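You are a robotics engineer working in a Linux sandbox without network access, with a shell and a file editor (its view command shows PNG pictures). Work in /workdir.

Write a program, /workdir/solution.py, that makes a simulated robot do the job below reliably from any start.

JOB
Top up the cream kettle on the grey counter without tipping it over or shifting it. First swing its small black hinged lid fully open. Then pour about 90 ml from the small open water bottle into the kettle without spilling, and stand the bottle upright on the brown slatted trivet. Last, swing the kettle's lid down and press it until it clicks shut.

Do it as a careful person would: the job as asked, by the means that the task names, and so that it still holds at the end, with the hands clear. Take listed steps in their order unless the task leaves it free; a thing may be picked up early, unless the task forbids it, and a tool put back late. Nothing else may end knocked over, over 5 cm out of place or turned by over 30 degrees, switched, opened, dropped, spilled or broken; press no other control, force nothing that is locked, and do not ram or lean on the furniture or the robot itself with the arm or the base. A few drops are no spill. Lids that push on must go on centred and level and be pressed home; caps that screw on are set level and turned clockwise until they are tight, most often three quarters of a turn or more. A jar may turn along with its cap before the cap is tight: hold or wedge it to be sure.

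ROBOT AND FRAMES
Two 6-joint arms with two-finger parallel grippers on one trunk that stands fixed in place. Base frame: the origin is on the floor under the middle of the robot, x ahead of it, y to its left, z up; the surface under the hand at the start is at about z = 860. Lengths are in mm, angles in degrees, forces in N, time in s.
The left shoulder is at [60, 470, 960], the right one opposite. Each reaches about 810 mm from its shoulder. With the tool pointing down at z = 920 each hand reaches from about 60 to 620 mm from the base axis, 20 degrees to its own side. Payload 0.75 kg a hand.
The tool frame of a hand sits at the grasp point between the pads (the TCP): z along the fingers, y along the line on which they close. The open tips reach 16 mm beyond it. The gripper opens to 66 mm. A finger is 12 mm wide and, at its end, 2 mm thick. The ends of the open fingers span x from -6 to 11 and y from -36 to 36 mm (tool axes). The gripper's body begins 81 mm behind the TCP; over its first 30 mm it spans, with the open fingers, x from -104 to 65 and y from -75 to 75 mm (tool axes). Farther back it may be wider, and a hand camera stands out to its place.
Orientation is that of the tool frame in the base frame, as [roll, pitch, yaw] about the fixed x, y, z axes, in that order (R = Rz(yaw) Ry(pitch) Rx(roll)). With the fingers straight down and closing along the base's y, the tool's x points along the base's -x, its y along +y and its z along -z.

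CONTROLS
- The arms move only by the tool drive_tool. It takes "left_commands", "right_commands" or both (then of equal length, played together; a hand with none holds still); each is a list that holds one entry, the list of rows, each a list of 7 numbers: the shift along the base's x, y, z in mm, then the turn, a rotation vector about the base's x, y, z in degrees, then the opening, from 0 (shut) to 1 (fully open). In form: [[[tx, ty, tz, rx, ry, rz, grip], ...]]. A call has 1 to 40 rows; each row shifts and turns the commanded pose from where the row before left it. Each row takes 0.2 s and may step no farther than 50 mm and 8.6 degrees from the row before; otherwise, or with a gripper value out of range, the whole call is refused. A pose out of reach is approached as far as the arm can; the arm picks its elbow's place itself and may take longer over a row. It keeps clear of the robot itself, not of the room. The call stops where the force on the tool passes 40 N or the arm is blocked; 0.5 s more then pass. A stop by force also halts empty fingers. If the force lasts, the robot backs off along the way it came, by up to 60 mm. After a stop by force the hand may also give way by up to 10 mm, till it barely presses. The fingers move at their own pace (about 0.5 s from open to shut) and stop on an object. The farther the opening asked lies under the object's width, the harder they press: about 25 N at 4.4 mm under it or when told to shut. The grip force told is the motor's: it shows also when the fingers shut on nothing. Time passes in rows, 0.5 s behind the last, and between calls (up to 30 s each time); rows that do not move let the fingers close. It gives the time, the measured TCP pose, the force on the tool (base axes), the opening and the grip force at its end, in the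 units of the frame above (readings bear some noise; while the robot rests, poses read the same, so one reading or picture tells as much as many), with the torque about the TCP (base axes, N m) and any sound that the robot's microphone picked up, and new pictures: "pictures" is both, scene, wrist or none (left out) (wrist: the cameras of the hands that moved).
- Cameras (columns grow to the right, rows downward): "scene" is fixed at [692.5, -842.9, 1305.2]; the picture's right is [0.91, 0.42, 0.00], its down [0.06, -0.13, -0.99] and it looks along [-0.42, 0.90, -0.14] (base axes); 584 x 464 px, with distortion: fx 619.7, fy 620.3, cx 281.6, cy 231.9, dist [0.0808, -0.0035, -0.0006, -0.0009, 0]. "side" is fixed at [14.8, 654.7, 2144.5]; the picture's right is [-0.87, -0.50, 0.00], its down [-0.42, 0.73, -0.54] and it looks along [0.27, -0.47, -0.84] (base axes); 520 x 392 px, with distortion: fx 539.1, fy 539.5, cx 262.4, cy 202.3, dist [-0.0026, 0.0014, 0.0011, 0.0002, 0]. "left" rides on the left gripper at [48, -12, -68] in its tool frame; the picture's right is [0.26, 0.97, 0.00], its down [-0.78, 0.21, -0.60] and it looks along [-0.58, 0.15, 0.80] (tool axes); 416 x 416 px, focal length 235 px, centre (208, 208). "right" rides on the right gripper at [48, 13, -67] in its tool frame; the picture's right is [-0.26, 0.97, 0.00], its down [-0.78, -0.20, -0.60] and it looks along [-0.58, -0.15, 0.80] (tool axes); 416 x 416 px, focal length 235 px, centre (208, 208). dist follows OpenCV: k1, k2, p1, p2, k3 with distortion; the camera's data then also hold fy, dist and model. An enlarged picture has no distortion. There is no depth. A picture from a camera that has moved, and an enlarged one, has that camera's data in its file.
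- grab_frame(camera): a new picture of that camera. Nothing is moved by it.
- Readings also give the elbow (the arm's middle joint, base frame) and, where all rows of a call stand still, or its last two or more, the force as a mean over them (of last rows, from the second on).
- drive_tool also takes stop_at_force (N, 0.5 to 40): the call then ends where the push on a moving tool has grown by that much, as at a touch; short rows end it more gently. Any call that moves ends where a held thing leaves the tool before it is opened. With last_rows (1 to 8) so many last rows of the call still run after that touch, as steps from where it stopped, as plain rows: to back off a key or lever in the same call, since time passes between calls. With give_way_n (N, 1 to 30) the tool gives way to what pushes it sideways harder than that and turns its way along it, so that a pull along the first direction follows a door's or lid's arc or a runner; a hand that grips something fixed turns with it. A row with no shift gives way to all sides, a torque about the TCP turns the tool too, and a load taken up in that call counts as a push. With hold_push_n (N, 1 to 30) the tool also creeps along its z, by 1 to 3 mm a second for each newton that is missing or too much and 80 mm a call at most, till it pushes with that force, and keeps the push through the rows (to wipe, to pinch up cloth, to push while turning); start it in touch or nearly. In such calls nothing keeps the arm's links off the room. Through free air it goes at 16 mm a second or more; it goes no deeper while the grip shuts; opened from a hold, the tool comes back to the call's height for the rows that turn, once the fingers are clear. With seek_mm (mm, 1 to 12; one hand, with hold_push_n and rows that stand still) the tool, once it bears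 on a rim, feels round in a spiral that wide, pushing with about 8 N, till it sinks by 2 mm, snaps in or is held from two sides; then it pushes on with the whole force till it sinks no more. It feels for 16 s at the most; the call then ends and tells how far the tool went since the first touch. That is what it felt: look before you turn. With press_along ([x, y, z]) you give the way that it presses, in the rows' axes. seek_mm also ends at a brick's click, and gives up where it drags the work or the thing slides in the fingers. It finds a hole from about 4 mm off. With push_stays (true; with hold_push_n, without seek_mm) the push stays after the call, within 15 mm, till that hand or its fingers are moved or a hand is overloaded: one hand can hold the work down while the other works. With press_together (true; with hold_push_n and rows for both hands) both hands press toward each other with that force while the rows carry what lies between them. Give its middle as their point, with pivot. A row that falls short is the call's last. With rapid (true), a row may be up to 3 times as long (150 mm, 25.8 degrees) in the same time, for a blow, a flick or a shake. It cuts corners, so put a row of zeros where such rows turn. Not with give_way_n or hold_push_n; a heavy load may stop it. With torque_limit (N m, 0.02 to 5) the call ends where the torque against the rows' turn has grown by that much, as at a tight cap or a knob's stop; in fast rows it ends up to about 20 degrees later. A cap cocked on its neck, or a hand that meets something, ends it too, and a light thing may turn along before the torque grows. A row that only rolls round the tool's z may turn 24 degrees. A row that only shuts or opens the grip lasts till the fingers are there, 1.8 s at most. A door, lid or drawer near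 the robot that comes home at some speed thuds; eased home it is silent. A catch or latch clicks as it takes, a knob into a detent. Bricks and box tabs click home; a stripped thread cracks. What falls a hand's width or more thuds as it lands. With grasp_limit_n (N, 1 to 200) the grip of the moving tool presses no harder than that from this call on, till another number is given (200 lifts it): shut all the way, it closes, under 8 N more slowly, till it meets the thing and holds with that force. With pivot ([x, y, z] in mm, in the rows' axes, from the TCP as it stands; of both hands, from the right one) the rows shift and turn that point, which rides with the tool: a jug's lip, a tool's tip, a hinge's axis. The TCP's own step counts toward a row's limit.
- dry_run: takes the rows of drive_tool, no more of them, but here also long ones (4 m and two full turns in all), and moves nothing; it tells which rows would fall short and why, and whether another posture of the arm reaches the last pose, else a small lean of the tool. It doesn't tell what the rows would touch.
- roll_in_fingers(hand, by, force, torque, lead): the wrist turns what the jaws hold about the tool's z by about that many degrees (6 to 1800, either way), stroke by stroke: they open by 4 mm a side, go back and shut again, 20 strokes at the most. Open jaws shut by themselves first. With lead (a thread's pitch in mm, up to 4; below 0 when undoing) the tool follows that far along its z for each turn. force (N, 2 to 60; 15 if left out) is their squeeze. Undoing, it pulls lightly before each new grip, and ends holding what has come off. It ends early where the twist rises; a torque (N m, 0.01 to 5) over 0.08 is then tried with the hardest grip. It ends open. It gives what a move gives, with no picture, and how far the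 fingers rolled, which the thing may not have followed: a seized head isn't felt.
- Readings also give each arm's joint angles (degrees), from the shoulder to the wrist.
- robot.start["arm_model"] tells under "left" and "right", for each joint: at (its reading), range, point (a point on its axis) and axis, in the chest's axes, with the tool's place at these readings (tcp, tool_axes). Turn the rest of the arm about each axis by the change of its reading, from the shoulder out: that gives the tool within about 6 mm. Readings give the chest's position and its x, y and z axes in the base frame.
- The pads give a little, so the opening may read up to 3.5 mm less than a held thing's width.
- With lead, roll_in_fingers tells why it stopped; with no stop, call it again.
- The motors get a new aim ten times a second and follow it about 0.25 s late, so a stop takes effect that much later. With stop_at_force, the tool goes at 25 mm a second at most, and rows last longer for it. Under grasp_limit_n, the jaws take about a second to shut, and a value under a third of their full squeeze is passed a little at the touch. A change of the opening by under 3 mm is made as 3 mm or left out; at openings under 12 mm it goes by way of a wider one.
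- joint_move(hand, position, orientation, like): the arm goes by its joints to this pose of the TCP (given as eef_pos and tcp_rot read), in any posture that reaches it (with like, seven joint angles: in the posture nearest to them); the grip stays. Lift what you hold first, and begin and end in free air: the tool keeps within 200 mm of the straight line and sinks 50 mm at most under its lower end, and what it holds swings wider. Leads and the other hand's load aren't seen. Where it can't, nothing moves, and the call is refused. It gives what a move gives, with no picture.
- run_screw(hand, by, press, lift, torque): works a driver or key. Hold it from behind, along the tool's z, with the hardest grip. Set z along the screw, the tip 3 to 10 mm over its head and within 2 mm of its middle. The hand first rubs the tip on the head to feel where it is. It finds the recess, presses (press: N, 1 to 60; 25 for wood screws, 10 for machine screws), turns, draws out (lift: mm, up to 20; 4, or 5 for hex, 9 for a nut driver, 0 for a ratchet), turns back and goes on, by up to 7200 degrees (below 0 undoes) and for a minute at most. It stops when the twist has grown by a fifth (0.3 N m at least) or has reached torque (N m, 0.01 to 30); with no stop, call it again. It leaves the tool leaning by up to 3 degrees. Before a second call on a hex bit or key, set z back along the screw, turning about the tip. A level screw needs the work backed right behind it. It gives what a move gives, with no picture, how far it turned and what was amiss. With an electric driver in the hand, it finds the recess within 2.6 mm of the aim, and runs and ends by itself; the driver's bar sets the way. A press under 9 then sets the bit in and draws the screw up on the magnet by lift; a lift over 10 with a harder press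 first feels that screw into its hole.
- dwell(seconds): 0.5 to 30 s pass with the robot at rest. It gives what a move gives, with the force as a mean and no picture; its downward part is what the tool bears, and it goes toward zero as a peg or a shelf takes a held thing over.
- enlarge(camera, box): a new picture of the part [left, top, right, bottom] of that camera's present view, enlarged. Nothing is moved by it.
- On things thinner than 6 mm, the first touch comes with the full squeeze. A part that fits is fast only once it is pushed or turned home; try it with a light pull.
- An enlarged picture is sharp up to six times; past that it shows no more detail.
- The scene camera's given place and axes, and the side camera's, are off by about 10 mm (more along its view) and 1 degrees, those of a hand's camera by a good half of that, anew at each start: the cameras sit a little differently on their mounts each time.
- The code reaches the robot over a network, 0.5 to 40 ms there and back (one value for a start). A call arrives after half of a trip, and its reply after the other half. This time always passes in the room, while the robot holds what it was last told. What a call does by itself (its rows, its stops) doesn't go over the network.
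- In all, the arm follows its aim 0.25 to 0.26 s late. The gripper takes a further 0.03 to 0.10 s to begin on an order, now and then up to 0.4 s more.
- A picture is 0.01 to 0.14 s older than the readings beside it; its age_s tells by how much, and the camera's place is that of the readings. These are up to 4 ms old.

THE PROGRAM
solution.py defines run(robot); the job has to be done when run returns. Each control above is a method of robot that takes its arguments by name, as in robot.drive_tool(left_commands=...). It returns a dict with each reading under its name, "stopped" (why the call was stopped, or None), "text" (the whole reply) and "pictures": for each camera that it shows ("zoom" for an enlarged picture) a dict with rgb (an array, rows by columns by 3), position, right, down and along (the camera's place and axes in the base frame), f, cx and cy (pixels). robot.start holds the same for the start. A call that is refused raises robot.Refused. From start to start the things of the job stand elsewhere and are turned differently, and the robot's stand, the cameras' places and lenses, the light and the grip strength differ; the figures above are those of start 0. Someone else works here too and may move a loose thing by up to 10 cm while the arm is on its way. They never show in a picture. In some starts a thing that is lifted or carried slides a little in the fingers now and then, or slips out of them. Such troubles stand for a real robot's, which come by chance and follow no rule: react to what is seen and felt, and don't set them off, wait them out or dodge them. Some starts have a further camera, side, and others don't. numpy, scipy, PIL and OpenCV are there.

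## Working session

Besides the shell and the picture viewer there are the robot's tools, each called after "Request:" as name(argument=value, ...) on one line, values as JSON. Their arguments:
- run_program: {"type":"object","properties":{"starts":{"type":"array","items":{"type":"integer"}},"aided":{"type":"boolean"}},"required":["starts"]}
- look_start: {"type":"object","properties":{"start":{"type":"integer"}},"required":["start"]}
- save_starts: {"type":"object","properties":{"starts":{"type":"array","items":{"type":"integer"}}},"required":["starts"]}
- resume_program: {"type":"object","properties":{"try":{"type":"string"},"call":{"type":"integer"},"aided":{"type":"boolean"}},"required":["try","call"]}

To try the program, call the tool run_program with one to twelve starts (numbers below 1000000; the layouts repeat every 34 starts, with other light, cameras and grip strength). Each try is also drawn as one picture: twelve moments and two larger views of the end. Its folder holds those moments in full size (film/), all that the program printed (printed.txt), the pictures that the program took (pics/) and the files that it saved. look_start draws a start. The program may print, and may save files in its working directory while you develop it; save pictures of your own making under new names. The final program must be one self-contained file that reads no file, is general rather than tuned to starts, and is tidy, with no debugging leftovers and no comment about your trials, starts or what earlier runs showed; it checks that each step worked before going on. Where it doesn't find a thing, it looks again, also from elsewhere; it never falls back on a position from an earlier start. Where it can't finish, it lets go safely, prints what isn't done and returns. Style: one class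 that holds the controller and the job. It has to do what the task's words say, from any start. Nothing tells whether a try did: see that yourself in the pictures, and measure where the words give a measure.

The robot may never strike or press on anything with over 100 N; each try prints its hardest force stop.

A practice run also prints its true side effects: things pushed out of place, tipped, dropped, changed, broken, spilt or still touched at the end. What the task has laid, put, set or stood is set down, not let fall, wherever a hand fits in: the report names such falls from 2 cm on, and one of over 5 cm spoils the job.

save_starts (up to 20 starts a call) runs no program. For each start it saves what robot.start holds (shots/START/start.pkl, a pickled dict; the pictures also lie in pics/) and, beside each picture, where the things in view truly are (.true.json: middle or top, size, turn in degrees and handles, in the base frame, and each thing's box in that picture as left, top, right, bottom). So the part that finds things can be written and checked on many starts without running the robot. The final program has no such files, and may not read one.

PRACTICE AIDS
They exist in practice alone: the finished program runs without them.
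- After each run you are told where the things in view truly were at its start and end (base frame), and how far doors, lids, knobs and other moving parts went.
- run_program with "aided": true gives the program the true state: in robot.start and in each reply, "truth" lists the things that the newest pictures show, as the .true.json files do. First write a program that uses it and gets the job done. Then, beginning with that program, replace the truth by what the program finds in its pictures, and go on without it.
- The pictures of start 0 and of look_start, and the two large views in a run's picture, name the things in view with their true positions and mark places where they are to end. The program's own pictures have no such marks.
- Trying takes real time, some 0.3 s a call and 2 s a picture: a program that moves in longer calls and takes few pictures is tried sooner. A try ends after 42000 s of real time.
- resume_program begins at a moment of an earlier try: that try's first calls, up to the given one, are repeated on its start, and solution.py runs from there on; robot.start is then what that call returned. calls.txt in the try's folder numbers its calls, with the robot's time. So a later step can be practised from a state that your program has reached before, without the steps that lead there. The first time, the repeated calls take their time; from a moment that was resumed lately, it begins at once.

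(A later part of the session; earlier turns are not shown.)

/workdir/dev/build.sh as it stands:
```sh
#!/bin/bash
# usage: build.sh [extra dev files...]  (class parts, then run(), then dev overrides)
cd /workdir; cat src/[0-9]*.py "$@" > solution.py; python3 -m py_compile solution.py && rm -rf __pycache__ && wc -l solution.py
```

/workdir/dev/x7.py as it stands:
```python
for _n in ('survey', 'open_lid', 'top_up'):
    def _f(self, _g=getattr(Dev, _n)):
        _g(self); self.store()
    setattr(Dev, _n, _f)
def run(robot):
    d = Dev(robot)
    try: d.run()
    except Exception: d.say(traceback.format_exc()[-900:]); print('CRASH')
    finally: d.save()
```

```bash
cd /workdir; cat src/60_bottle.py
```

```text
    # ------------------------------------------------------------ handling the bottle

    def holding(self, hand, held, R, t):
        """Joint angles that bring a bottle, held so, to the poses R, t."""
        R = R @ held[0].T
        return self.solve(hand, t - apply(R, held[1]), R, -1)

    def bottle_pose(self):
        if not self.held:
            return self.resting_pose("bottle")
        hand, R, t = self.held
        p, axes = self.pose(hand)
        return axes @ R, axes @ t + p

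    def plan_stand(self, hand, held, foot, picking):
        """Cost and heading of the best way for a hand to hold a bottle that stands at foot."""
        headings = heading(foot - self.shoulder[hand]) + np.arange(-110, 111, 5.0)
        R = turn(2, headings)[:, None]
        way = np.array([(0, 0, 0), (0, 0, 40), (0, 0, 80)] + ([(-55, 0, 64), (-115, 0, 46)] if picking else [(0, 0, 135)]))
        q = self.holding(hand, held, R, foot + apply(R, way))
        good = self.feasible(q)
        if not good.any():
            return math.inf, None
        q, headings = q[good], headings[good]
        gap = self.clearance(hand, q, FULL_OPENING, skip=("bottle", "arm", "load")).min(1)
        cost = np.where(gap > 12, self.strain(q) + 0.1 * np.abs(q[:, 0, 3]) + np.maximum(25 - gap, 0), math.inf)
        return cost.min(), headings[cost.argmin()]

    def pick(self, hand, pitch):
        """Takes the standing bottle. It barely fits between the fingers, so they go round its neck and
        slide down from there."""
        held = bottle_grip(pitch)
        facing = self.plan_stand(hand, held, self.bottle_pose()[1], True)[1]
        self.park(OTHER[hand])
        upright = turn(2, facing)
        axes = upright @ held[0].T
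        shift = self.close_in(hand, "bottle", ((GRIP_HEIGHT + 80) * UP, axes, BOTTLE_HOLD, -1), -direction(facing) - 0.3 * UP, (115, 55))
        if shift is None:
            return False
        p = self.standing(self.bottle, GRIP_HEIGHT)[1] + shift - axes @ BOTTLE_HOLD
        self.glide(hand, p + 80 * UP, axes, 10, 1.5)
        self.glide(hand, p + 45 * UP, axes, 10, 1.0)
        self.glide(hand, p, axes, 8)
        if not 46 < self.set_opening(hand, 0, grasp_limit_n=BOTTLE_SQUEEZE) < 63:
            self.let_go(hand)
            return False
        now, axes = self.pose(hand)
        self.held = (hand, axes.T @ upright, BOTTLE_HOLD - (GRIP_HEIGHT + now[2] - p[2]) * axes.T @ UP)
        self.glide(hand, now + CARRY_HEIGHT * UP, speed=8)
        self.check_hold()
        return True

    def grip_height(self):
        return (BOTTLE_HOLD - self.held[2]) @ self.held[1][:, 2]

    def check_hold(self):
        """Looks whether the upright bottle has slid in the fingers, and if so raises it again by as much."""
        hand, R, t = self.held
        axes, eye = self.mount[hand]
        score, slide = slide_in_view(self.snapshot(hand), axes.T @ R, axes.T @ (t - eye))
        width = self.reading[hand + "_opening"]
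        if width < 46:
            score, slide = 1, np.interp(-width / 2 - 2, -BOTTLE_R[2:-1], BOTTLE_Z[2:-1]) - self.grip_height()
        if score < 0.6 or slide < 3.5:
            return False
        self.held = (hand, R, t - slide * R[:, 2])
        if self.bottle_pose()[1][2] < COUNTER_Z + TRIVET_TOP + 4:
            raise Slipped
        self.glide(hand, self.pose(hand)[0] + slide * UP, speed=8)
        return True

    def let_go(self, hand):
        """Opens the fingers round the standing bottle and leaves it upward."""
        self.new_place("bottle", np.r_[self.bottle_pose()[1][:2], 0])
        self.held = None
        self.relax(hand)
        self.set_opening(hand, FULL_OPENING, grasp_limit_n=200)
        p = self.pose(hand)[0]
        self.retreat(hand, np.maximum(p, (-999, -999, COUNTER_Z + LIP[1] + 35)))

    def carry(self, foot, facing):
        """Takes the held bottle, upright, to foot, round what is in the way, and keeps an eye on the hold."""
        hand = self.held[0]

        def joints(places):
            return self.holding(hand, self.held[1:], turn(2, places[:, 3]), places[:, :3])

        def between(a, b):
            return np.linspace(a, b, int(np.abs((b - a) / (14, 14, 14, 4)).max()) + 3)

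        def fits(a, b):
            places = between(a, b)
            q = joints(places)
            if not (joint_room(q).min() > -2 and np.abs(q[:, 4]).min() > 6 and np.abs(np.diff(q, axis=0)).max() < 25):
                return False
            need = np.minimum.reduce([np.full(len(q), 25.0)] + [
                room - 2 + 0.2 * np.abs(places - end).max(1) for end, room in zip(ends, rooms)])
            return (self.clearance(hand, q, FULL_OPENING, skip=("bottle",)) > need).all()

        def sample_via(place, spread):
            via = place + spread * self.random.normal(size=4) * vec(70, 70, 0, 30)
            return via + 40 * max(spread - 0.7, 0) * self.random.exponential() * vec(0, 0, 1, 0)

        self.park(OTHER[hand])
        radial = heading(foot - self.shoulder[hand])
        for _ in range(6):
            R, t = self.bottle_pose()
            ends = np.array([np.r_[t, radial + wrap(heading(R[:, 0]) - radial)], np.r_[foot, radial + wrap(facing - radial)]])
            rooms = self.clearance(hand, joints(ends), FULL_OPENING, skip=("bottle",))
            waypoints = self.route(*ends, fits, sample_via)
            if waypoints:
                path = joints(np.vstack([between(a, b)[1:] for a, b in zip([ends[0]] + waypoints, waypoints)]))
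                if not any(bool(self.follow(hand, piece, 18, 4)) | self.check_hold()
                           for piece in np.array_split(path, 1 + len(path) // 12)):
                    return
        raise Trouble("the bottle can't be carried to where it is needed")

    def hover(self, foot):
        """Brings the held bottle over foot, ready to be stood there; returns its heading."""
        facing = self.plan_stand(self.held[0], self.held[1:], foot, False)[1]
        if facing is None:
            raise Trouble("the bottle can't be stood where it should go")
        self.carry(foot + CARRY_HEIGHT * UP, facing)
        return facing

    def put(self, foot):
        """Lowers the held bottle at foot till what is under it takes it over, and lets go."""
        hand = self.held[0]
        R = turn(2, self.hover(foot))
        self.follow(hand, self.holding(hand, self.held[1:], R, foot + np.linspace(CARRY_HEIGHT, 22, 4)[:, None] * UP), 10)
        self.check_hold()
        self.settle(hand, self.holding(hand, self.held[1:], R, foot + 20 * UP), 2.0, 3)
        for height in np.arange(16, -25, -3.0):
            q = self.holding(hand, self.held[1:], R, foot + height * UP)
            if self.follow(hand, q, 3, learn=False) and height < 6 or self.bottle_pose()[1][2] - foot[2] > height + 6:
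                break
        self.let_go(hand)

    # ------------------------------------------------------------ pouring

    def measure_water(self, hand):
        """Reads the water's level in the upright bottle from three or more sides, with a free hand."""
        volumes = np.array([water_below(0, level) for level in LEVELS])
        possible = volumes < min(self.water, default=999) + 9
        profiles = []
        for attempt in range(9):
            R, t = self.bottle_pose()
            ahead = R[:, 0] * bool(self.held)
            if not self.look_at(hand, t + 45 * UP, (250, 320, 400, 500, 620, 750), (14, 22, 30)[attempt % 3] + vec(-3, 3), ("bottle",),
                                novelty=0.6, liking=lambda eye: 25 * unit(eye - t) @ ahead - 0.04 * np.linalg.norm(eye - t, axis=1)):
                continue
            view = self.snapshot(hand, t + 104 * UP, 135)
            fit = self.match(view, "bottle", R, t, 22)
            if fit:
                profiles.append(level_scores(view, fit["R"], fit["t"]) * possible)
                level = agreed_level(profiles)
                if level is not None:
                    self.water.append(water_below(0, level))
                    return True
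        return False

    def missing(self):
        """Millilitres still to be poured, by the last measuring."""
        return POUR_ML - self.water[0] + self.water[-1]

    def poured_enough(self):
        return len(self.water) > len(self.tilts) and self.missing() < POUR_TOLERANCE

    def next_tilt(self):
        """The tilt for the next helping: a cautious one at first, then corrected by what the last one gave."""
        error, share = 0.0, 0.55
        for before, after, tilt in zip(self.water, self.water[1:], self.tilts):
            if tilt is not None:
                error = tilt - pouring_tilt(before, max(before - after, 0.0))
                share = 0.97 if before - after > 12 else max(share, 0.7)
        return min(pouring_tilt(self.water[-1], share * self.missing()) + error, MAX_TILT)

    def plan_pour(self, hand, held):
        """Cost of the best way to pour with a hand, and that way: the aim in the kettle's opening, the
        azimuth and the side."""
        R, t = self.standing(self.kettle)
        offset, azimuth, side = grid((-12, -3, 6), self.kettle[2] + np.arange(-120, 121, 10), (-100, -90, -78, -66, 66, 78, 90, 100))
        aim = t + RIM_Z * UP + offset[:, None] * R[:, 0]
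        tilts = vec(0, 15, 30, 45, 58, 70, 80, 90, 100)
        q = self.holding(hand, held, *pour_poses(aim[:, None], azimuth[:, None], side[:, None], tilts))
        good = np.flatnonzero(self.feasible(q))
        if not len(good):
            return math.inf, None
        gap = self.clearance(hand, q[good], FULL_OPENING, held, skip=("bottle", "arm")).min(1)
        cost = np.where(gap > 8, 2 * self.strain(q[good]) + 2 * np.maximum(18 - gap, 0) + (
            0.3 * np.abs(np.abs(side) - 90) + 0.06 * np.abs(wrap(azimuth - self.kettle[2])) + 0.2 * np.abs(offset + 3)
            + 0.05 * np.abs(q[:, -1, 3]))[good], math.inf)
        best = good[cost.argmin()]
        return cost.min(), (aim[best], azimuth[best], side[best])

    def tilt(self):
        return math.degrees(math.acos(min(self.bottle_pose()[0][2, 2], 1.0)))

    def tip(self, way, end, spin=4.0):
        """Tilts the held bottle along its way over the kettle; returns whether it got there."""
        hand, start = self.held[0], self.tilt()
        tilts = np.linspace(start, end, int(abs(end - start) / 3) + 2)[1:]
        path = self.holding(hand, self.held[1:], *pour_poses(*way, tilts))
        return joint_room(path).min() > -4.5 and not self.follow(hand, path, 12, spin)

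    def pour_helping(self, way, tilt):
        """Tilts the bottle, lets the water run and rights it."""
        hand = self.held[0]
        self.tilts.append(None)
        if any(self.tip(way, tilt - 9) for _ in range(2)) and any(self.tip(way, tilt - 1, 1.5) for _ in range(2)):
            for _ in range(5):
                left = tilt - self.tilt()
                if left < 0.15:
                    break
                q = self.holding(hand, self.held[1:], *pour_poses(*way, vec(tilt - 0.7 * left, tilt)))
                self.send(hand, [self.command[hand] + q[1] - q[0]], 20, 5)
            self.tilts[-1] = self.tilt()
            self.call("dwell", seconds=POUR_TIME - 2)
        if not any(self.tip(way, 0.0) for _ in range(4)):
            raise Trouble("the arm was held up over the kettle")

    def pour(self):
        """Pours in helpings, as long as the hold is sound and the level in the held bottle can be read."""
        hand, watcher = self.held[0], OTHER[self.held[0]]
        for _ in range(8):
            way = self.plan_pour(hand, self.held[1:])[1]
            if self.poured_enough() or way is None or self.grip_height() > GRIP_HEIGHT + 25:
                return
            planned, height = self.kettle, self.grip_height()
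            self.carry(pour_poses(*way, vec(0))[1][0], way[1] + way[2])
            self.locate(watcher, "kettle")
            self.park(watcher)
            self.check_hold()
            if np.linalg.norm(self.kettle - planned) > 8 or self.grip_height() != height:
                continue
            self.pour_helping(way, self.next_tilt())
            self.check_hold()
            if not self.measure_water(watcher):
                return

    # ------------------------------------------------------------ the bottle's way from hand to hand

    def free_spots(self):
        """Places on the counter between the things, and a cost for what the overview shows at each."""
        xs = self.kettle[0], self.bottle[0], self.trivet[0]
        spots = np.stack(grid(np.arange(min(xs), max(xs) + 30, 30), np.arange(-180, 121, 30), [COUNTER_Z]), -1)
        free = ((self.obstacle_distance(spots + 100 * UP, ("room", "bottle")) > 75)
                & (np.linalg.norm(spots[:, :2] - self.trivet[:2], axis=1) > 145))
        steps = np.arange(-50, 51, 5)
        uv = pixels(self.overview, to_camera(self.overview, spots[:, None] + np.stack(grid(steps, steps, [0]), -1)))
        grey = np.log(self.overview["images"][0] + 10)
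        contrast = np.abs(cv2.GaussianBlur(grey, (0, 0), 1.5) - cv2.GaussianBlur(grey, (0, 0), 6))
        clutter = np.where(in_picture(self.overview, uv), sample(contrast, uv), 0.1).max(1)
        cost = 150 * np.minimum(clutter, 0.2) + 0.02 * np.linalg.norm(spots[:, :2] - self.bottle[:2], axis=1)
        return spots[free], cost[free]

    def plan_leg(self, failed):
        """The next grip on the bottle (hand and pitch), whether to pour with it, and where to stand it.
        Where no one hand does it all, the bottle changes hands on the counter."""
        grips = [(hand, bottle_grip(pitch)) for hand, pitch in product(HANDS, GRIP_PITCHES)]
        spots, clutter = self.free_spots()
        places = np.vstack([self.bottle_pose()[1], spots, self.standing(self.trivet, TRIVET_TOP)[1]])
        take, stand = (np.array([[self.plan_stand(*grip, foot, picking)[0] for foot in places] for grip in grips])
                       for picking in (True, False))
        take += 25 + 30 * np.bincount(failed, minlength=len(grips))[:, None]
        stand[:, 1:-1] += clutter
        to_finish = np.r_[(take + stand[:, -1:]).min(0)[:-1], 0]
        costs = [take[:, :1] + stand + to_finish]
        if not self.poured_enough():
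            pour = np.array([self.plan_pour(*grip)[0] for grip in grips])[:, None]
            to_pour = np.r_[(take + pour + (stand + to_finish).min(1, keepdims=True)).min(0)[:-1], math.inf]
            costs = [take[:, :1] + stand + to_pour, costs[0] + pour]
        pours, grip, place = np.unravel_index(np.argmin(costs), np.shape(costs))
        if np.min(costs) == math.inf:
            raise Trouble("no hand can do it with the bottle where it stands")
        return grip, pours, None if place == len(places) - 1 else places[place]

    def put_on_trivet(self):
        hand = self.held[0]
        for _ in range(3):
            planned = self.trivet
            self.hover(self.standing(planned, TRIVET_TOP)[1])
            self.find_trivet(OTHER[hand])
            if np.linalg.norm((self.trivet - planned)[:2]) < 20:
                break
        self.put(self.standing(planned, TRIVET_TOP)[1])

    def top_up(self):
        self.locate("left", "bottle")
        failed = []
        for _ in range(10):
            if len(self.water) == len(self.tilts) and not any(self.measure_water(hand) for hand in HANDS):
                raise Trouble("the water's level can't be made out")
            grip, pours, spot = self.plan_leg(failed)
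            hand = HANDS[grip // len(GRIP_PITCHES)]
            try:
                if not self.pick(hand, GRIP_PITCHES[grip % len(GRIP_PITCHES)]):
                    failed.append(grip)
                else:
                    if pours:
                        self.pour()
                    if spot is None and self.poured_enough():
                        self.put_on_trivet()
                    else:
                        self.put(self.resting_pose("bottle")[1] if spot is None else spot)
            except Slipped:
                self.let_go(hand)
            self.locate(hand, "bottle")
            self.find_trivet(hand)
            if self.poured_enough() and np.linalg.norm((self.bottle - self.trivet)[:2]) < 30:
                return self.park(hand)
        raise Trouble("the bottle could not be handled")
```

```bash
cd /workdir; dev/build.sh dev/dbg.py dev/x7.py; cat /tmp/p7.py; nproc; cat dev/off.py | head -60
```

```text
1995 solution.py
exec(open('/workdir/dev/off.py').read()); import time
for n in range(34):
    d=KettleJob(FakeRobot(n)); d.kettle,d.bottle,d.trivet=places_of(truth_of(n)); d.lid=82; s='%2d'%n; t0=time.time()
    d.overview=d.make_view('left',d.robot.start['pictures']['left']); d.water=[150]
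    try:
      for k in range(4):
        g,pours,spot=d.plan_leg([]); h=HANDS[g//3]; held=bottle_grip(GRIP_PITCHES[g%3])
        s+=' | %s%d take %d'%(h[0],GRIP_PITCHES[g%3],d.plan_stand(h,held,d.bottle_pose()[1],True)[0])
        if pours: c,w=d.plan_pour(h,held); s+=' POUR %d (%d,%d)'%(c,wrap(w[1]-d.kettle[2]),w[2]); d.water.append(60)
        s+=' -> %s %d'%('T' if spot is None else spot[:2].astype(int),d.plan_stand(h,held,d.standing(d.trivet,8)[1] if spot is None else spot,False)[0])
        if spot is None: break
        d.bottle=np.r_[spot[:2],0]
    except Trouble as e: s+=' '+str(e)
    print(s,'%.1fs'%(time.time()-t0))
2
"""offline helpers: load solution namespace and logs"""
import pickle, sys, glob, json, os, numpy as np, cv2
np.set_printoptions(suppress=True, linewidth=200, precision=2)
exec(''.join(open(f).read() for f in sorted(glob.glob('/workdir/src/[0-9]*.py'))))
class FakeRobot:
    class Refused(Exception): pass
    def __init__(s, n): s.start = pickle.load(open(f'/workdir/shots/{n}/start.pkl', 'rb'))
def truth_of(n):
    T = {}
    for f in glob.glob(f'/workdir/shots/{n}/pics/*.true.json'):
        for t in json.load(open(f))['things']: T[t['name']] = t
    return T
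def places_of(T):
    return vec(*T['kettle lid']['centre'][:2], T['kettle']['yaw']) if abs(T['kettle lid']['now']) < 1 else vec(*(np.array(T['kettle lid']['pivot']) - 58 * direction(T['kettle']['yaw']))[:2], T['kettle']['yaw']), vec(*T['small water bottle']['centre'][:2], 0), vec(*T['metal trivet']['centre'][:2], T['metal trivet']['yaw'])
def view_of(e):
    v = dict(e['view']); v['rgb'] = e['pic']['rgb']; v['images'] = feature_images(v['rgb']); v['blurred'] = {}; v['free'] = np.ones(v['rgb'].shape[:2], np.float32)
    axes, eye = e['mount']; y = e['op'] / 2
    for side in (1, -1):
        corners = np.array([(x, side * (y + out), z) for x, out, z in ((-4, -1.5, 18), (9.5, -1.5, 18), (9.5, 4, 18), (-25, 2, -45), (-25, 30, -45), (24, 2, -45), (24, 30, -45))])
        cv2.fillConvexPoly(v['free'], cv2.convexHull(np.round(pixels(v, (corners - eye) @ axes)).astype(np.int32)), 0.0)
    return v
def draw(v, model, R, t, s=2, im=None, col=(0, 255, 0), gain=1.0):
    if im is None: im = cv2.resize(np.clip(v['rgb'][..., ::-1] * gain, 0, 255).astype(np.uint8), None, fx=s, fy=s, interpolation=cv2.INTER_CUBIC)
    X, uv, n, k = outline_in_view(v, model, R, t)
    for p in uv: cv2.circle(im, tuple(int(round(x)) for x in (p * s - .5) * 8), 8, col, -1, cv2.LINE_AA, 3)
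    return im
```

Request:
run_program(starts=[39,45,54,64,52,37,36,42,47,57], aided=true)

```text
start 39: the program ran to its end; ended at 503 s after 350 calls; force stops 0; side effects: none; picture: runs/025_start39/film.png
truly, at the start (base frame, mm): kettle lid middle [532.0, -242.0, 1059.0], turned to -0.0 degrees (shut 0.0, open 82.0); small water bottle middle [475.0, 46.0, 964.0], turned 9.0 degrees; kettle middle [560.0, -240.0, 958.0], turned 6.0 degrees; metal trivet middle [334.0, 282.0, 864.0], turned 147.0 degrees; paper cup middle [410.0, 500.0, 890.0], turned 0.0 degrees; bottle cap middle [550.0, 635.0, 1159.0], turned -10.0 degrees; plastic beaker middle [550.0, 635.0, 1145.0], turned 5.0 degrees; tall water bottle middle [550.0, 635.0, 1006.0], turned -10.0 degrees; bottle cap middle [585.0, 750.0, 1174.0], turned -40.0 degrees; washing machine power button middle [309.0, 522.0, 760.0], slid to -0.0 (shut 0.0, open 2.0); washing machine start button middle [309.0, 417.0, 760.0], slid to -0.0 (shut 0.0, open 2.0); kettle switch middle [595.0, -333.0, 882.0], turned to -0.0 degrees (shut 0.0, open 14.0); coffee cup middle [576.0, -660.0, 888.0], turned -110.0 degrees; washing machine program dial middle [301.0, 677.0, 776.0], turned to -0.0 degrees (shut 0.0, open 315.0); grey-capped bottle middle [585.0, 750.0, 1014.0], turned -40.0 degrees; left hot plate heat dial middle [653.0, -485.0, 903.0], turned to 210.0 degrees (shut 210.0, open 0.0)
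truly, at the end (base frame, mm): kettle lid middle [531.0, -242.0, 1059.0], turned to -0.0 degrees (shut 0.0, open 82.0); small water bottle middle [337.0, 277.0, 972.0], turned 67.0 degrees; kettle middle [559.0, -240.0, 958.0], turned 6.0 degrees; metal trivet middle [334.0, 282.0, 864.0], turned 147.0 degrees; paper cup middle [410.0, 500.0, 890.0], turned 0.0 degrees; bottle cap middle [550.0, 635.0, 1159.0], turned -10.0 degrees; plastic beaker middle [550.0, 635.0, 1145.0], turned 5.0 degrees; tall water bottle middle [550.0, 635.0, 1006.0], turned -10.0 degrees; bottle cap middle [585.0, 750.0, 1174.0], turned -40.0 degrees; washing machine start button middle [309.0, 417.0, 760.0], slid to -0.0 (shut 0.0, open 2.0); washing machine power button middle [309.0, 522.0, 760.0], slid to -0.0 (shut 0.0, open 2.0); kettle switch middle [593.0, -333.0, 882.0], turned to 0.0 degrees (shut 0.0, open 14.0); coffee cup middle [576.0, -660.0, 888.0], turned -110.0 degrees; washing machine program dial middle [301.0, 677.0, 776.0], turned to -0.0 degrees (shut 0.0, open 315.0); grey-capped bottle middle [585.0, 750.0, 1014.0], turned -40.0 degrees; left hot plate heat dial middle [653.0, -485.0, 903.0], turned to 210.0 degrees (shut 210.0, open 0.0)
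truly, parts that move: kettle lid turns from 0 (shut) to 82 (open) degrees: -0 at the start, -0 to 82 on the way, -0 at the end; washing machine power button slides from 0 (shut) to 2 (open) mm: -0 at the start, -0 to -0 on the way, -0 at the end; washing machine start button slides from 0 (shut) to 2 (open) mm: -0 at the start, -0 to -0 on the way, -0 at the end; kettle switch turns from 0 (shut) to 14 (open) degrees: -0 at the start, -0 to -0 on the way, 0 at the end; washing machine program dial turns from 0 (shut) to 315 (open) degrees: -0 at the start, -0 to -0 on the way, -0 at the end; left hot plate heat dial turns from 210 (shut) to 0 (open) degrees: 210 at the start, 210 to 210 on the way, 210 at the end; near wall cupboard door turns from 0 (shut) to 100 (open) degrees: 0 at the start, 0 to 0 on the way, 0 at the end; right hot plate heat dial turns from 210 (shut) to 0 (open) degrees: 210 at the start, 210 to 210 on the way, 210 at the end
Done: about 87 ml poured, bottle on the trivet, lid shut.

start 45: the program ran to its end; ended at 469 s after 320 calls; force stops 0; side effects: none; picture: runs/025_start45/film.png
truly, at the start (base frame, mm): kettle lid middle [485.0, -219.0, 1059.0], turned to -0.0 degrees (shut 0.0, open 82.0); small water bottle middle [464.0, 23.0, 964.0], turned 106.0 degrees; kettle middle [512.0, -212.0, 958.0], turned 17.0 degrees; metal trivet middle [336.0, 199.0, 864.0], turned 115.0 degrees; paper cup middle [410.0, 600.0, 890.0], turned 0.0 degrees; plastic beaker middle [550.0, 735.0, 1145.0], turned 5.0 degrees; coffee cup middle [576.0, -560.0, 888.0], turned -110.0 degrees; washing machine start button middle [309.0, 517.0, 760.0], slid to -0.0 (shut 0.0, open 2.0); tall water bottle middle [550.0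, 735.0, 1006.0], turned -10.0 degrees; coffee pot middle [539.0, -722.0, 918.0], turned -110.0 degrees; bottle cap middle [600.0, 330.0, 867.0], turned 0.0 degrees; left hot plate heat dial middle [653.0, -385.0, 903.0], turned to 210.0 degrees (shut 210.0, open 0.0)
truly, at the end (base frame, mm): kettle lid middle [483.0, -220.0, 1059.0], turned to -0.0 degrees (shut 0.0, open 82.0); small water bottle middle [338.0, 192.0, 972.0], turned 99.0 degrees; kettle middle [510.0, -212.0, 958.0], turned 17.0 degrees; metal trivet middle [336.0, 199.0, 864.0], turned 115.0 degrees; paper cup middle [410.0, 600.0, 890.0], turned 0.0 degrees; plastic beaker middle [550.0, 735.0, 1145.0], turned 5.0 degrees; coffee cup middle [576.0, -560.0, 888.0], turned -110.0 degrees; tall water bottle middle [550.0, 735.0, 1006.0], turned -10.0 degrees; coffee pot middle [539.0, -722.0, 918.0], turned -110.0 degrees; bottle cap middle [600.0, 330.0, 867.0], turned 0.0 degrees; left hot plate heat dial middle [653.0, -385.0, 903.0], turned to 210.0 degrees (shut 210.0, open 0.0)
truly, parts that move: kettle lid turns from 0 (shut) to 82 (open) degrees: -0 at the start, -0 to 82 on the way, -0 at the end; washing machine start button slides from 0 (shut) to 2 (open) mm: -0 at the start, -0 to -0 on the way, -0 at the end; left hot plate heat dial turns from 210 (shut) to 0 (open) degrees: 210 at the start, 210 to 210 on the way, 210 at the end; kettle switch turns from 0 (shut) to 14 (open) degrees: -0 at the start, -0 to -0 on the way, 0 at the end; right hot plate heat dial turns from 210 (shut) to 0 (open) degrees: 210 at the start, 210 to 210 on the way, 210 at the end; near wall cupboard door turns from 0 (shut) to 100 (open) degrees: 0 at the start, 0 to 0 on the way, 0 at the end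; washing machine power button slides from 0 (shut) to 2 (open) mm: -0 at the start, -0 to -0 on the way, -0 at the end
Done: about 93 ml poured, bottle on the trivet, lid shut.

start 54: the program ran to its end; ended at 473 s after 334 calls; force stops 0; side effects: none; picture: runs/025_start54/film.png
truly, at the start (base frame, mm): kettle lid middle [602.0, -180.0, 1059.0], turned to -0.0 degrees (shut 0.0, open 82.0); small water bottle middle [625.0, 3.0, 964.0], turned 108.0 degrees; kettle middle [629.0, -172.0, 958.0], turned 18.0 degrees; metal trivet middle [544.0, 217.0, 864.0], turned 34.0 degrees; paper cup middle [510.0, 500.0, 890.0], turned 0.0 degrees; bottle cap middle [650.0, 635.0, 1159.0], turned -10.0 degrees; plastic beaker middle [650.0, 635.0, 1145.0], turned 5.0 degrees; washing machine power button middle [409.0, 522.0, 760.0], slid to -0.0 (shut 0.0, open 2.0); washing machine start button middle [409.0, 417.0, 760.0], slid to -0.0 (shut 0.0, open 2.0); tall water bottle middle [650.0, 635.0, 1006.0], turned -10.0 degrees; washing machine program dial middle [401.0, 677.0, 776.0], turned to -0.0 degrees (shut 0.0, open 315.0)
truly, at the end (base frame, mm): kettle lid middle [601.0, -180.0, 1059.0], turned to -0.0 degrees (shut 0.0, open 82.0); small water bottle middle [536.0, 206.0, 972.0], turned 139.0 degrees; kettle middle [628.0, -172.0, 958.0], turned 18.0 degrees; metal trivet middle [544.0, 217.0, 864.0], turned 34.0 degrees; paper cup middle [510.0, 500.0, 890.0], turned 0.0 degrees; bottle cap middle [650.0, 635.0, 1159.0], turned -10.0 degrees; plastic beaker middle [650.0, 635.0, 1145.0], turned 5.0 degrees; tall water bottle middle [650.0, 635.0, 1006.0], turned -10.0 degrees
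truly, parts that move: kettle lid turns from 0 (shut) to 82 (open) degrees: -0 at the start, -0 to 82 on the way, -0 at the end; washing machine power button slides from 0 (shut) to 2 (open) mm: -0 at the start, -0 to -0 on the way, -0 at the end; washing machine start button slides from 0 (shut) to 2 (open) mm: -0 at the start, -0 to -0 on the way, -0 at the end; washing machine program dial turns from 0 (shut) to 315 (open) degrees: -0 at the start, -0 to -0 on the way, -0 at the end; left hot plate heat dial turns from 210 (shut) to 0 (open) degrees: 210 at the start, 210 to 210 on the way, 210 at the end; kettle switch turns from 0 (shut) to 14 (open) degrees: -0 at the start, -0 to -0 on the way, 0 at the end; right hot plate heat dial turns from 210 (shut) to 0 (open) degrees: 210 at the start, 210 to 210 on the way, 210 at the end; pale wall cupboard door turns from 0 (shut) to 100 (open) degrees: 0 at the start, 0 to 0 on the way, 0 at the end
Done: about 85 ml poured, bottle on the trivet, lid shut.

start 64: the program ran to its end; ended at 447 s after 294 calls; force stops 0; side effects: none; picture: runs/025_start64/film.png
truly, at the start (base frame, mm): kettle lid middle [542.0, -264.0, 1059.0], turned to -0.0 degrees (shut 0.0, open 82.0); small water bottle middle [524.0, 69.0, 964.0], turned 79.0 degrees; kettle middle [570.0, -266.0, 958.0], turned -4.0 degrees; metal trivet middle [467.0, 252.0, 864.0], turned -37.0 degrees; paper cup middle [460.0, 550.0, 890.0], turned 0.0 degrees; bottle cap middle [600.0, 685.0, 1159.0], turned -10.0 degrees; plastic beaker middle [600.0, 685.0, 1145.0], turned 5.0 degrees; washing machine start button middle [359.0, 467.0, 760.0], slid to -0.0 (shut 0.0, open 2.0); tall water bottle middle [600.0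, 685.0, 1006.0], turned -10.0 degrees; kettle switch middle [588.0, -364.0, 882.0], turned to -0.0 degrees (shut 0.0, open 14.0); washing machine power button middle [359.0, 572.0, 760.0], slid to -0.0 (shut 0.0, open 2.0); coffee cup middle [626.0, -610.0, 888.0], turned -110.0 degrees
truly, at the end (base frame, mm): kettle lid middle [541.0, -264.0, 1059.0], turned to -0.0 degrees (shut 0.0, open 82.0); small water bottle middle [468.0, 242.0, 972.0], turned 72.0 degrees; kettle middle [569.0, -266.0, 958.0], turned -3.0 degrees; metal trivet middle [467.0, 252.0, 864.0], turned -37.0 degrees; paper cup middle [460.0, 550.0, 890.0], turned 0.0 degrees; bottle cap middle [600.0, 685.0, 1159.0], turned -10.0 degrees; plastic beaker middle [600.0, 685.0, 1145.0], turned 5.0 degrees; kettle switch middle [588.0, -363.0, 882.0], turned to 0.0 degrees (shut 0.0, open 14.0); tall water bottle middle [600.0, 685.0, 1006.0], turned -10.0 degrees; washing machine power button middle [359.0, 572.0, 760.0], slid to -0.0 (shut 0.0, open 2.0); coffee cup middle [626.0, -610.0, 888.0], turned -110.0 degrees
truly, parts that move: kettle lid turns from 0 (shut) to 82 (open) degrees: -0 at the start, -0 to 82 on the way, -0 at the end; washing machine start button slides from 0 (shut) to 2 (open) mm: -0 at the start, -0 to -0 on the way, -0 at the end; kettle switch turns from 0 (shut) to 14 (open) degrees: -0 at the start, -0 to -0 on the way, 0 at the end; washing machine power button slides from 0 (shut) to 2 (open) mm: -0 at the start, -0 to -0 on the way, -0 at the end; left hot plate heat dial turns from 210 (shut) to 0 (open) degrees: 210 at the start, 210 to 210 on the way, 210 at the end; right hot plate heat dial turns from 210 (shut) to 0 (open) degrees: 210 at the start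, 210 to 210 on the way, 210 at the end; washing machine program dial turns from 0 (shut) to 315 (open) degrees: -0 at the start, -0 to -0 on the way, -0 at the end; wide glazed door handle turns from 0 (shut) to 35 (open) degrees: -0 at the start, -0 to -0 on the way, -0 at the end
Done: about 88 ml poured, bottle on the trivet, lid shut.

start 52: the program ran to its end; ended at 410 s after 285 calls; force stops 0; side effects: none; picture: runs/025_start52/film.png
truly, at the start (base frame, mm): kettle lid middle [562.0, -55.0, 1059.0], turned to -0.0 degrees (shut 0.0, open 82.0); small water bottle middle [421.0, 60.0, 964.0], turned 141.0 degrees; kettle middle [563.0, -27.0, 958.0], turned 90.0 degrees; metal trivet middle [405.0, 265.0, 864.0], turned -33.0 degrees; paper cup middle [410.0, 550.0, 890.0], turned 0.0 degrees; bottle cap middle [550.0, 685.0, 1159.0], turned -10.0 degrees; plastic beaker middle [550.0, 685.0, 1145.0], turned 5.0 degrees; tall water bottle middle [550.0, 685.0, 1006.0], turned -10.0 degrees; washing machine start button middle [309.0, 467.0, 760.0], slid to -0.0 (shut 0.0, open 2.0); coffee cup middle [576.0, -610.0, 888.0], turned -110.0 degrees; bottle cap middle [585.0, 800.0, 1174.0], turned -40.0 degrees; left hot plate heat dial middle [653.0, -435.0, 903.0], turned to 210.0 degrees (shut 210.0, open 0.0); coffee pot middle [539.0, -772.0, 918.0], turned -110.0 degrees
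truly, at the end (base frame, mm): kettle lid middle [558.0, -58.0, 1059.0], turned to -0.0 degrees (shut 0.0, open 82.0); small water bottle middle [402.0, 262.0, 972.0], turned 158.0 degrees; kettle middle [561.0, -30.0, 958.0], turned 86.0 degrees; metal trivet middle [405.0, 265.0, 864.0], turned -33.0 degrees; paper cup middle [410.0, 550.0, 890.0], turned 0.0 degrees; bottle cap middle [550.0, 685.0, 1159.0], turned -10.0 degrees; plastic beaker middle [550.0, 685.0, 1145.0], turned 5.0 degrees; tall water bottle middle [550.0, 685.0, 1006.0], turned -10.0 degrees; coffee cup middle [576.0, -610.0, 888.0], turned -110.0 degrees; bottle cap middle [585.0, 800.0, 1174.0], turned -40.0 degrees; left hot plate heat dial middle [653.0, -435.0, 903.0], turned to 210.0 degrees (shut 210.0, open 0.0)
truly, parts that move: kettle lid turns from 0 (shut) to 82 (open) degrees: -0 at the start, -0 to 82 on the way, -0 at the end; washing machine start button slides from 0 (shut) to 2 (open) mm: -0 at the start, -0 to -0 on the way, -0 at the end; left hot plate heat dial turns from 210 (shut) to 0 (open) degrees: 210 at the start, 210 to 210 on the way, 210 at the end; kettle switch turns from 0 (shut) to 14 (open) degrees: -0 at the start, -0 to -0 on the way, 0 at the end; right hot plate heat dial turns from 210 (shut) to 0 (open) degrees: 210 at the start, 210 to 210 on the way, 210 at the end; near wall cupboard door turns from 0 (shut) to 100 (open) degrees: 0 at the start, 0 to 0 on the way, 0 at the end; washing machine program dial turns from 0 (shut) to 315 (open) degrees: -0 at the start, -0 to -0 on the way, -0 at the end; pale wall cupboard door turns from 0 (shut) to 100 (open) degrees: 0 at the start, 0 to 0 on the way, 0 at the end
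Done: about 87 ml poured, bottle on the trivet, lid shut.

start 37: the simulator could not run this start; take another

start 36: the program ran to its end; ended at 540 s after 379 calls; force stops 0; side effects: none; picture: runs/025_start36/film.png
truly, at the start (base frame, mm): kettle lid middle [600.0, -307.0, 1059.0], turned to -0.0 degrees (shut 0.0, open 82.0); small water bottle middle [660.0, 134.0, 964.0], turned 28.0 degrees; kettle middle [594.0, -279.0, 958.0], turned 103.0 degrees; metal trivet middle [388.0, 228.0, 864.0], turned 143.0 degrees; paper cup middle [460.0, 500.0, 890.0], turned 0.0 degrees; bottle cap middle [600.0, 635.0, 1159.0], turned -10.0 degrees; plastic beaker middle [600.0, 635.0, 1145.0], turned 5.0 degrees; tall water bottle middle [600.0, 635.0, 1006.0], turned -10.0 degrees; washing machine power button middle [359.0, 522.0, 760.0], slid to -0.0 (shut 0.0, open 2.0); washing machine start button middle [359.0, 417.0, 760.0], slid to -0.0 (shut 0.0, open 2.0); bottle cap middle [635.0, 750.0, 1174.0], turned -40.0 degrees; washing machine program dial middle [351.0, 677.0, 776.0], turned to -0.0 degrees (shut 0.0, open 315.0)
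truly, at the end (base frame, mm): kettle lid middle [599.0, -308.0, 1059.0], turned to -0.0 degrees (shut 0.0, open 82.0); small water bottle middle [389.0, 215.0, 972.0], turned 30.0 degrees; kettle middle [594.0, -280.0, 958.0], turned 102.0 degrees; metal trivet middle [388.0, 228.0, 864.0], turned 143.0 degrees; paper cup middle [460.0, 500.0, 890.0], turned 0.0 degrees; bottle cap middle [600.0, 635.0, 1159.0], turned -10.0 degrees; plastic beaker middle [600.0, 635.0, 1145.0], turned 5.0 degrees; tall water bottle middle [600.0, 635.0, 1006.0], turned -10.0 degrees; washing machine start button middle [359.0, 417.0, 760.0], slid to -0.0 (shut 0.0, open 2.0); washing machine power button middle [359.0, 522.0, 760.0], slid to -0.0 (shut 0.0, open 2.0); bottle cap middle [635.0, 750.0, 1174.0], turned -40.0 degrees; washing machine program dial middle [351.0, 677.0, 776.0], turned to -0.0 degrees (shut 0.0, open 315.0)
truly, parts that move: kettle lid turns from 0 (shut) to 82 (open) degrees: -0 at the start, -0 to 82 on the way, -0 at the end; washing machine power button slides from 0 (shut) to 2 (open) mm: -0 at the start, -0 to -0 on the way, -0 at the end; washing machine start button slides from 0 (shut) to 2 (open) mm: -0 at the start, -0 to -0 on the way, -0 at the end; washing machine program dial turns from 0 (shut) to 315 (open) degrees: -0 at the start, -0 to -0 on the way, -0 at the end; left hot plate heat dial turns from 210 (shut) to 0 (open) degrees: 210 at the start, 210 to 210 on the way, 210 at the end; kettle switch turns from 0 (shut) to 14 (open) degrees: -0 at the start, -0 to -0 on the way, 0 at the end; right hot plate heat dial turns from 210 (shut) to 0 (open) degrees: 210 at the start, 210 to 210 on the way, 210 at the end; counter top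 drawer slides from 0 (shut) to 384 (open) mm: 0 at the start, 0 to 0 on the way, 0 at the end
Done: about 93 ml poured, bottle on the trivet, lid shut.

start 42: the program ran to its end; ended at 362 s after 253 calls; force stops 0; side effects: none; picture: runs/025_start42/film.png
truly, at the start (base frame, mm): kettle lid middle [479.0, -9.0, 1059.0], turned to -0.0 degrees (shut 0.0, open 82.0); small water bottle middle [502.0, 226.0, 964.0], turned -179.0 degrees; kettle middle [488.0, 18.0, 958.0], turned 73.0 degrees; metal trivet middle [350.0, 419.0, 864.0], turned 146.0 degrees; paper cup middle [410.0, 700.0, 890.0], turned 0.0 degrees; coffee pot middle [539.0, -622.0, 918.0], turned -110.0 degrees; coffee cup middle [576.0, -460.0, 888.0], turned -110.0 degrees; wide glazed door handle middle [445.0, -818.0, 994.0], turned to -0.0 degrees (shut 0.0, open 35.0); bottle cap middle [600.0, 430.0, 867.0], turned 0.0 degrees; washing machine start button middle [309.0, 617.0, 760.0], slid to -0.0 (shut 0.0, open 2.0); right hot plate heat dial middle [653.0, -515.0, 903.0], turned to 210.0 degrees (shut 210.0, open 0.0); bottle cap middle [550.0, 835.0, 1159.0], turned -10.0 degrees; plastic beaker middle [550.0, 835.0, 1145.0], turned 5.0 degrees
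truly, at the end (base frame, mm): kettle lid middle [495.0, 37.0, 1116.0], turned to 81.8 degrees (shut 0.0, open 82.0); small water bottle middle [344.0, 417.0, 972.0], turned -116.0 degrees; kettle middle [489.0, 16.0, 958.0], turned 72.0 degrees; metal trivet middle [350.0, 419.0, 864.0], turned 146.0 degrees; paper cup middle [410.0, 700.0, 890.0], turned 0.0 degrees; coffee pot middle [539.0, -622.0, 918.0], turned -110.0 degrees; coffee cup middle [576.0, -460.0, 888.0], turned -110.0 degrees; wide glazed door handle middle [445.0, -818.0, 994.0], turned to -0.0 degrees (shut 0.0, open 35.0); bottle cap middle [600.0, 430.0, 867.0], turned 0.0 degrees; bottle cap middle [550.0, 835.0, 1159.0], turned -10.0 degrees; plastic beaker middle [550.0, 835.0, 1145.0], turned 5.0 degrees; right hot plate heat dial middle [653.0, -515.0, 903.0], turned to 210.0 degrees (shut 210.0, open 0.0)
truly, parts that move: kettle lid turns from 0 (shut) to 82 (open) degrees: -0 at the start, -0 to 82 on the way, 81.8 at the end; wide glazed door handle turns from 0 (shut) to 35 (open) degrees: -0 at the start, -0 to -0 on the way, -0 at the end; washing machine start button slides from 0 (shut) to 2 (open) mm: -0 at the start, -0 to -0 on the way, -0 at the end; right hot plate heat dial turns from 210 (shut) to 0 (open) degrees: 210 at the start, 210 to 210 on the way, 210 at the end; kettle switch turns from 0 (shut) to 14 (open) degrees: -0 at the start, -0 to -0 on the way, 0 at the end; left hot plate heat dial turns from 210 (shut) to 0 (open) degrees: 210 at the start, 210 to 210 on the way, 210 at the end; near wall cupboard door turns from 0 (shut) to 100 (open) degrees: 0 at the start, 0 to 0 on the way, 0 at the end; counter top drawer slides from 0 (shut) to 384 (open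) mm: 0 at the start, 0 to 0 on the way, 0 at the end
Stopped: the trivet was not found. Not done: pouring and standing the bottle on the trivet; shutting the lid.

start 47: the program ran to its end; ended at 368 s after 268 calls; force stops 0; side effects: none; picture: runs/025_start47/film.png
truly, at the start (base frame, mm): kettle lid middle [395.0, -136.0, 1059.0], turned to -0.0 degrees (shut 0.0, open 82.0); small water bottle middle [459.0, 32.0, 964.0], turned 1.0 degrees; kettle middle [369.0, -147.0, 958.0], turned -156.0 degrees; metal trivet middle [399.0, 201.0, 864.0], turned 37.0 degrees; paper cup middle [360.0, 550.0, 890.0], turned 0.0 degrees; bottle cap middle [500.0, 685.0, 1159.0], turned -10.0 degrees; plastic beaker middle [500.0, 685.0, 1145.0], turned 5.0 degrees; tall water bottle middle [500.0, 685.0, 1006.0], turned -10.0 degrees; coffee cup middle [526.0, -610.0, 888.0], turned -110.0 degrees; left hot plate heat dial middle [603.0, -435.0, 903.0], turned to 210.0 degrees (shut 210.0, open 0.0); washing machine power button middle [259.0, 572.0, 760.0], slid to -0.0 (shut 0.0, open 2.0); coffee pot middle [489.0, -772.0, 918.0], turned -110.0 degrees; bottle cap middle [550.0, 280.0, 867.0], turned 0.0 degrees; grey-capped bottle middle [535.0, 800.0, 1014.0], turned -40.0 degrees; right hot plate heat dial middle [603.0, -665.0, 903.0], turned to 210.0 degrees (shut 210.0, open 0.0)
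truly, at the end (base frame, mm): kettle lid middle [395.0, -136.0, 1059.0], turned to -0.0 degrees (shut 0.0, open 82.0); small water bottle middle [393.0, 204.0, 972.0], turned 10.0 degrees; kettle middle [369.0, -147.0, 958.0], turned -156.0 degrees; metal trivet middle [399.0, 201.0, 864.0], turned 37.0 degrees; paper cup middle [360.0, 550.0, 890.0], turned 0.0 degrees; bottle cap middle [500.0, 685.0, 1159.0], turned -10.0 degrees; plastic beaker middle [500.0, 685.0, 1145.0], turned 5.0 degrees; tall water bottle middle [500.0, 685.0, 1006.0], turned -10.0 degrees; coffee cup middle [526.0, -610.0, 888.0], turned -110.0 degrees; left hot plate heat dial middle [603.0, -435.0, 903.0], turned to 210.0 degrees (shut 210.0, open 0.0); washing machine power button middle [259.0, 572.0, 760.0], slid to -0.0 (shut 0.0, open 2.0); coffee pot middle [489.0, -772.0, 918.0], turned -110.0 degrees; bottle cap middle [550.0, 280.0, 867.0], turned 0.0 degrees; grey-capped bottle middle [535.0, 800.0, 1014.0], turned -40.0 degrees; right hot plate heat dial middle [603.0, -665.0, 903.0], turned to 210.0 degrees (shut 210.0, open 0.0)
truly, parts that move: kettle lid turns from 0 (shut) to 82 (open) degrees: -0 at the start, -0 to 81.8 on the way, -0 at the end; left hot plate heat dial turns from 210 (shut) to 0 (open) degrees: 210 at the start, 210 to 210 on the way, 210 at the end; washing machine power button slides from 0 (shut) to 2 (open) mm: -0 at the start, -0 to -0 on the way, -0 at the end; right hot plate heat dial turns from 210 (shut) to 0 (open) degrees: 210 at the start, 210 to 210 on the way, 210 at the end; kettle switch turns from 0 (shut) to 14 (open) degrees: -0 at the start, -0 to -0 on the way, 0 at the end; near wall cupboard door turns from 0 (shut) to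 100 (open) degrees: 0 at the start, 0 to 0 on the way, 0 at the end; washing machine program dial turns from 0 (shut) to 315 (open) degrees: -0 at the start, -0 to -0 on the way, -0 at the end; pale wall cupboard door turns from 0 (shut) to 100 (open) degrees: 0 at the start, 0 to 0 on the way, 0 at the end
Done: about 93 ml poured, bottle on the trivet, lid shut.

start 57: the program ran to its end; ended at 387 s after 274 calls; force stops 0; side effects: none; picture: runs/025_start57/film.png
truly, at the start (base frame, mm): kettle lid middle [504.0, 7.0, 1059.0], turned to -0.0 degrees (shut 0.0, open 82.0); small water bottle middle [303.0, 177.0, 964.0], turned -71.0 degrees; kettle middle [478.0, -3.0, 958.0], turned -157.0 degrees; metal trivet middle [332.0, 434.0, 864.0], turned 156.0 degrees; paper cup middle [360.0, 650.0, 890.0], turned 0.0 degrees; coffee cup middle [526.0, -510.0, 888.0], turned -110.0 degrees; coffee pot middle [489.0, -672.0, 918.0], turned -110.0 degrees; bottle cap middle [500.0, 785.0, 1159.0], turned -10.0 degrees; plastic beaker middle [500.0, 785.0, 1145.0], turned 5.0 degrees; bottle cap middle [550.0, 380.0, 867.0], turned 0.0 degrees; right hot plate heat dial middle [603.0, -565.0, 903.0], turned to 210.0 degrees (shut 210.0, open 0.0); tall water bottle middle [500.0, 785.0, 1006.0], turned -10.0 degrees; left hot plate heat dial middle [603.0, -335.0, 903.0], turned to 210.0 degrees (shut 210.0, open 0.0); wide glazed door handle middle [395.0, -868.0, 994.0], turned to -0.0 degrees (shut 0.0, open 35.0)
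truly, at the end (base frame, mm): kettle lid middle [504.0, 9.0, 1059.0], turned to -0.0 degrees (shut 0.0, open 82.0); small water bottle middle [329.0, 428.0, 972.0], turned 47.0 degrees; kettle middle [478.0, -2.0, 958.0], turned -156.0 degrees; metal trivet middle [332.0, 434.0, 864.0], turned 156.0 degrees; paper cup middle [360.0, 650.0, 890.0], turned 0.0 degrees; coffee cup middle [526.0, -510.0, 888.0], turned -110.0 degrees; coffee pot middle [489.0, -672.0, 918.0], turned -110.0 degrees; bottle cap middle [500.0, 785.0, 1159.0], turned -10.0 degrees; plastic beaker middle [500.0, 785.0, 1145.0], turned 5.0 degrees; bottle cap middle [550.0, 380.0, 867.0], turned 0.0 degrees; right hot plate heat dial middle [603.0, -565.0, 903.0], turned to 210.0 degrees (shut 210.0, open 0.0); tall water bottle middle [500.0, 785.0, 1006.0], turned -10.0 degrees; left hot plate heat dial middle [603.0, -335.0, 903.0], turned to 210.0 degrees (shut 210.0, open 0.0); wide glazed door handle middle [395.0, -868.0, 994.0], turned to -0.0 degrees (shut 0.0, open 35.0)
truly, parts that move: kettle lid turns from 0 (shut) to 82 (open) degrees: -0 at the start, -0 to 81.8 on the way, -0 at the end; right hot plate heat dial turns from 210 (shut) to 0 (open) degrees: 210 at the start, 210 to 210 on the way, 210 at the end; left hot plate heat dial turns from 210 (shut) to 0 (open) degrees: 210 at the start, 210 to 210 on the way, 210 at the end; wide glazed door handle turns from 0 (shut) to 35 (open) degrees: -0 at the start, -0 to -0 on the way, -0 at the end; kettle switch turns from 0 (shut) to 14 (open) degrees: -0 at the start, -0 to -0 on the way, 0 at the end; near wall cupboard door turns from 0 (shut) to 100 (open) degrees: 0 at the start, 0 to 0 on the way, 0 at the end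; counter top drawer slides from 0 (shut) to 384 (open) mm: 0 at the start, 0 to 0 on the way, 0 at the end; washing machine program dial turns from 0 (shut) to 315 (open) degrees: -0 at the start, -0 to -0 on the way, -0 at the end
Done: about 86 ml poured, bottle on the trivet, lid shut.
```

```bash
cd /workdir; ls runs/025_start37 2>/dev/null; tail -5 runs/025_start37/dev.txt; echo; grep -v ' rec \|level view\|SLOW' runs/025_start42/dev.txt | cut -c1-170 | tail -32
```

```text
dev.txt
pics
printed.txt
solution.py
state123.pkl
state60.pkl
[159 208 8m] pick True ('right', 0) F [-2.0, -2.5, -12.9] T [0.25, -0.35, 0.06] op 53.2 gf 16.9
[169 224 9m]  rec l k q0.80/206 mis 20 pre [-1. -2.  3.] ('err', array([ 4.9, -1.6, -0.4])) 
[172 232 10m] SLOW drive_tool wall 30 sim 6.4 tilt 83
[173 234 12m] SLOW drive_tool wall 108 sim 1.9 tilt 91
[174 234 13m] SLOW drive_tool wall 89 sim 0.7 tilt 92

[45 70 3m] search_trivet 0.72 [-4. -1.  2.]
[56 84 3m] survey [ 0.1  0.1  0.   0.3 -1.   2.8] [ 1.9  0.7 -0.4 -5.  -1.4  0.6] TRUE lid -0.0 kshift [0. 0. 0.] tilt 0
[56 84 3m] STORED t 84.20
[56 84 3m] plan_lever right -10
[64 92 3m] close_in [-0.6 -0.5 -0.4]
[68 98 4m] pinch_knob F [3.8, 0.5, 6.4] T [0.13, 0.4, 0.51] op 16.7 gf 32.6
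[82 112 4m]   lid view 0.91 2.50
[82 112 4m] measure_lid 2.50 TRUE lid 2.9 kshift [ 0.5 -1.9 -1. ] tilt 0
[91 123 5m] close_in [-0.1  0.6  0.5]
[97 129 5m] pinch_knob F [-5.1, 11.2, 0.0] T [-0.06, 0.02, -0.65] op 22.8 gf 33.1
[102 141 5m] pinch_lid left F [9.6, -13.8, -1.7] T [0.03, 0.21, 0.02] op 65.7 gf 0.1
[105 144 5m]   lid view 0.45 86.00
[107 146 6m]   lid view 0.74 85.00
[107 146 6m] measure_lid 85.27 TRUE lid 81.8 kshift [ 0.5 -1.9 -1. ] tilt 0
[110 150 6m] STORED t 150.10
[121 163 6m] measure_water True [138.9] 
[121 163 6m] plan_leg 0 1 None
[128 172 7m] close_in [ 0.  -0.2  0.2]
[137 184 7m] pick True ('left', 0) F [-2.0, 1.9, -14.2] T [-0.12, -0.35, -0.06] op 53.6 gf 18.8
[155 227 28m] pour_helping 93.26 93.71 az -29 side -100
[165 236 28m] measure_water True [138.9  82.7] true-est [-5.9 -1.3 -0.5] tilt 1/0
[185 281 45m] pour_helping 95.90 96.21 az -29 side -100
[195 291 46m] measure_water True [138.9  82.7  44.8] true-est [-5.  -1.2 -0.3] tilt 1/1
[209 311 47m] search_trivet 0.64 [-1. -7.  2.]
[227 333 49m] put [348.6 418.7   0. ]
[234 341 49m] search_trivet 0.53 [2. 5. 2.]
[236 342 49m] search_trivet 0.52 [2. 5. 2.]
[239 346 50m] search_trivet 0.52 [2. 2. 2.]
[241 348 50m] search_trivet 0.30 [ -88. -304.  -54.]
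[245 353 50m] search_trivet 0.55 [ 5. -1. -2.]
[247 355 50m] search_trivet 0.40 [ 41. -28.   2.]
[249 357 50m] search_trivet 0.21 [ -55. -334.  -54.]
```

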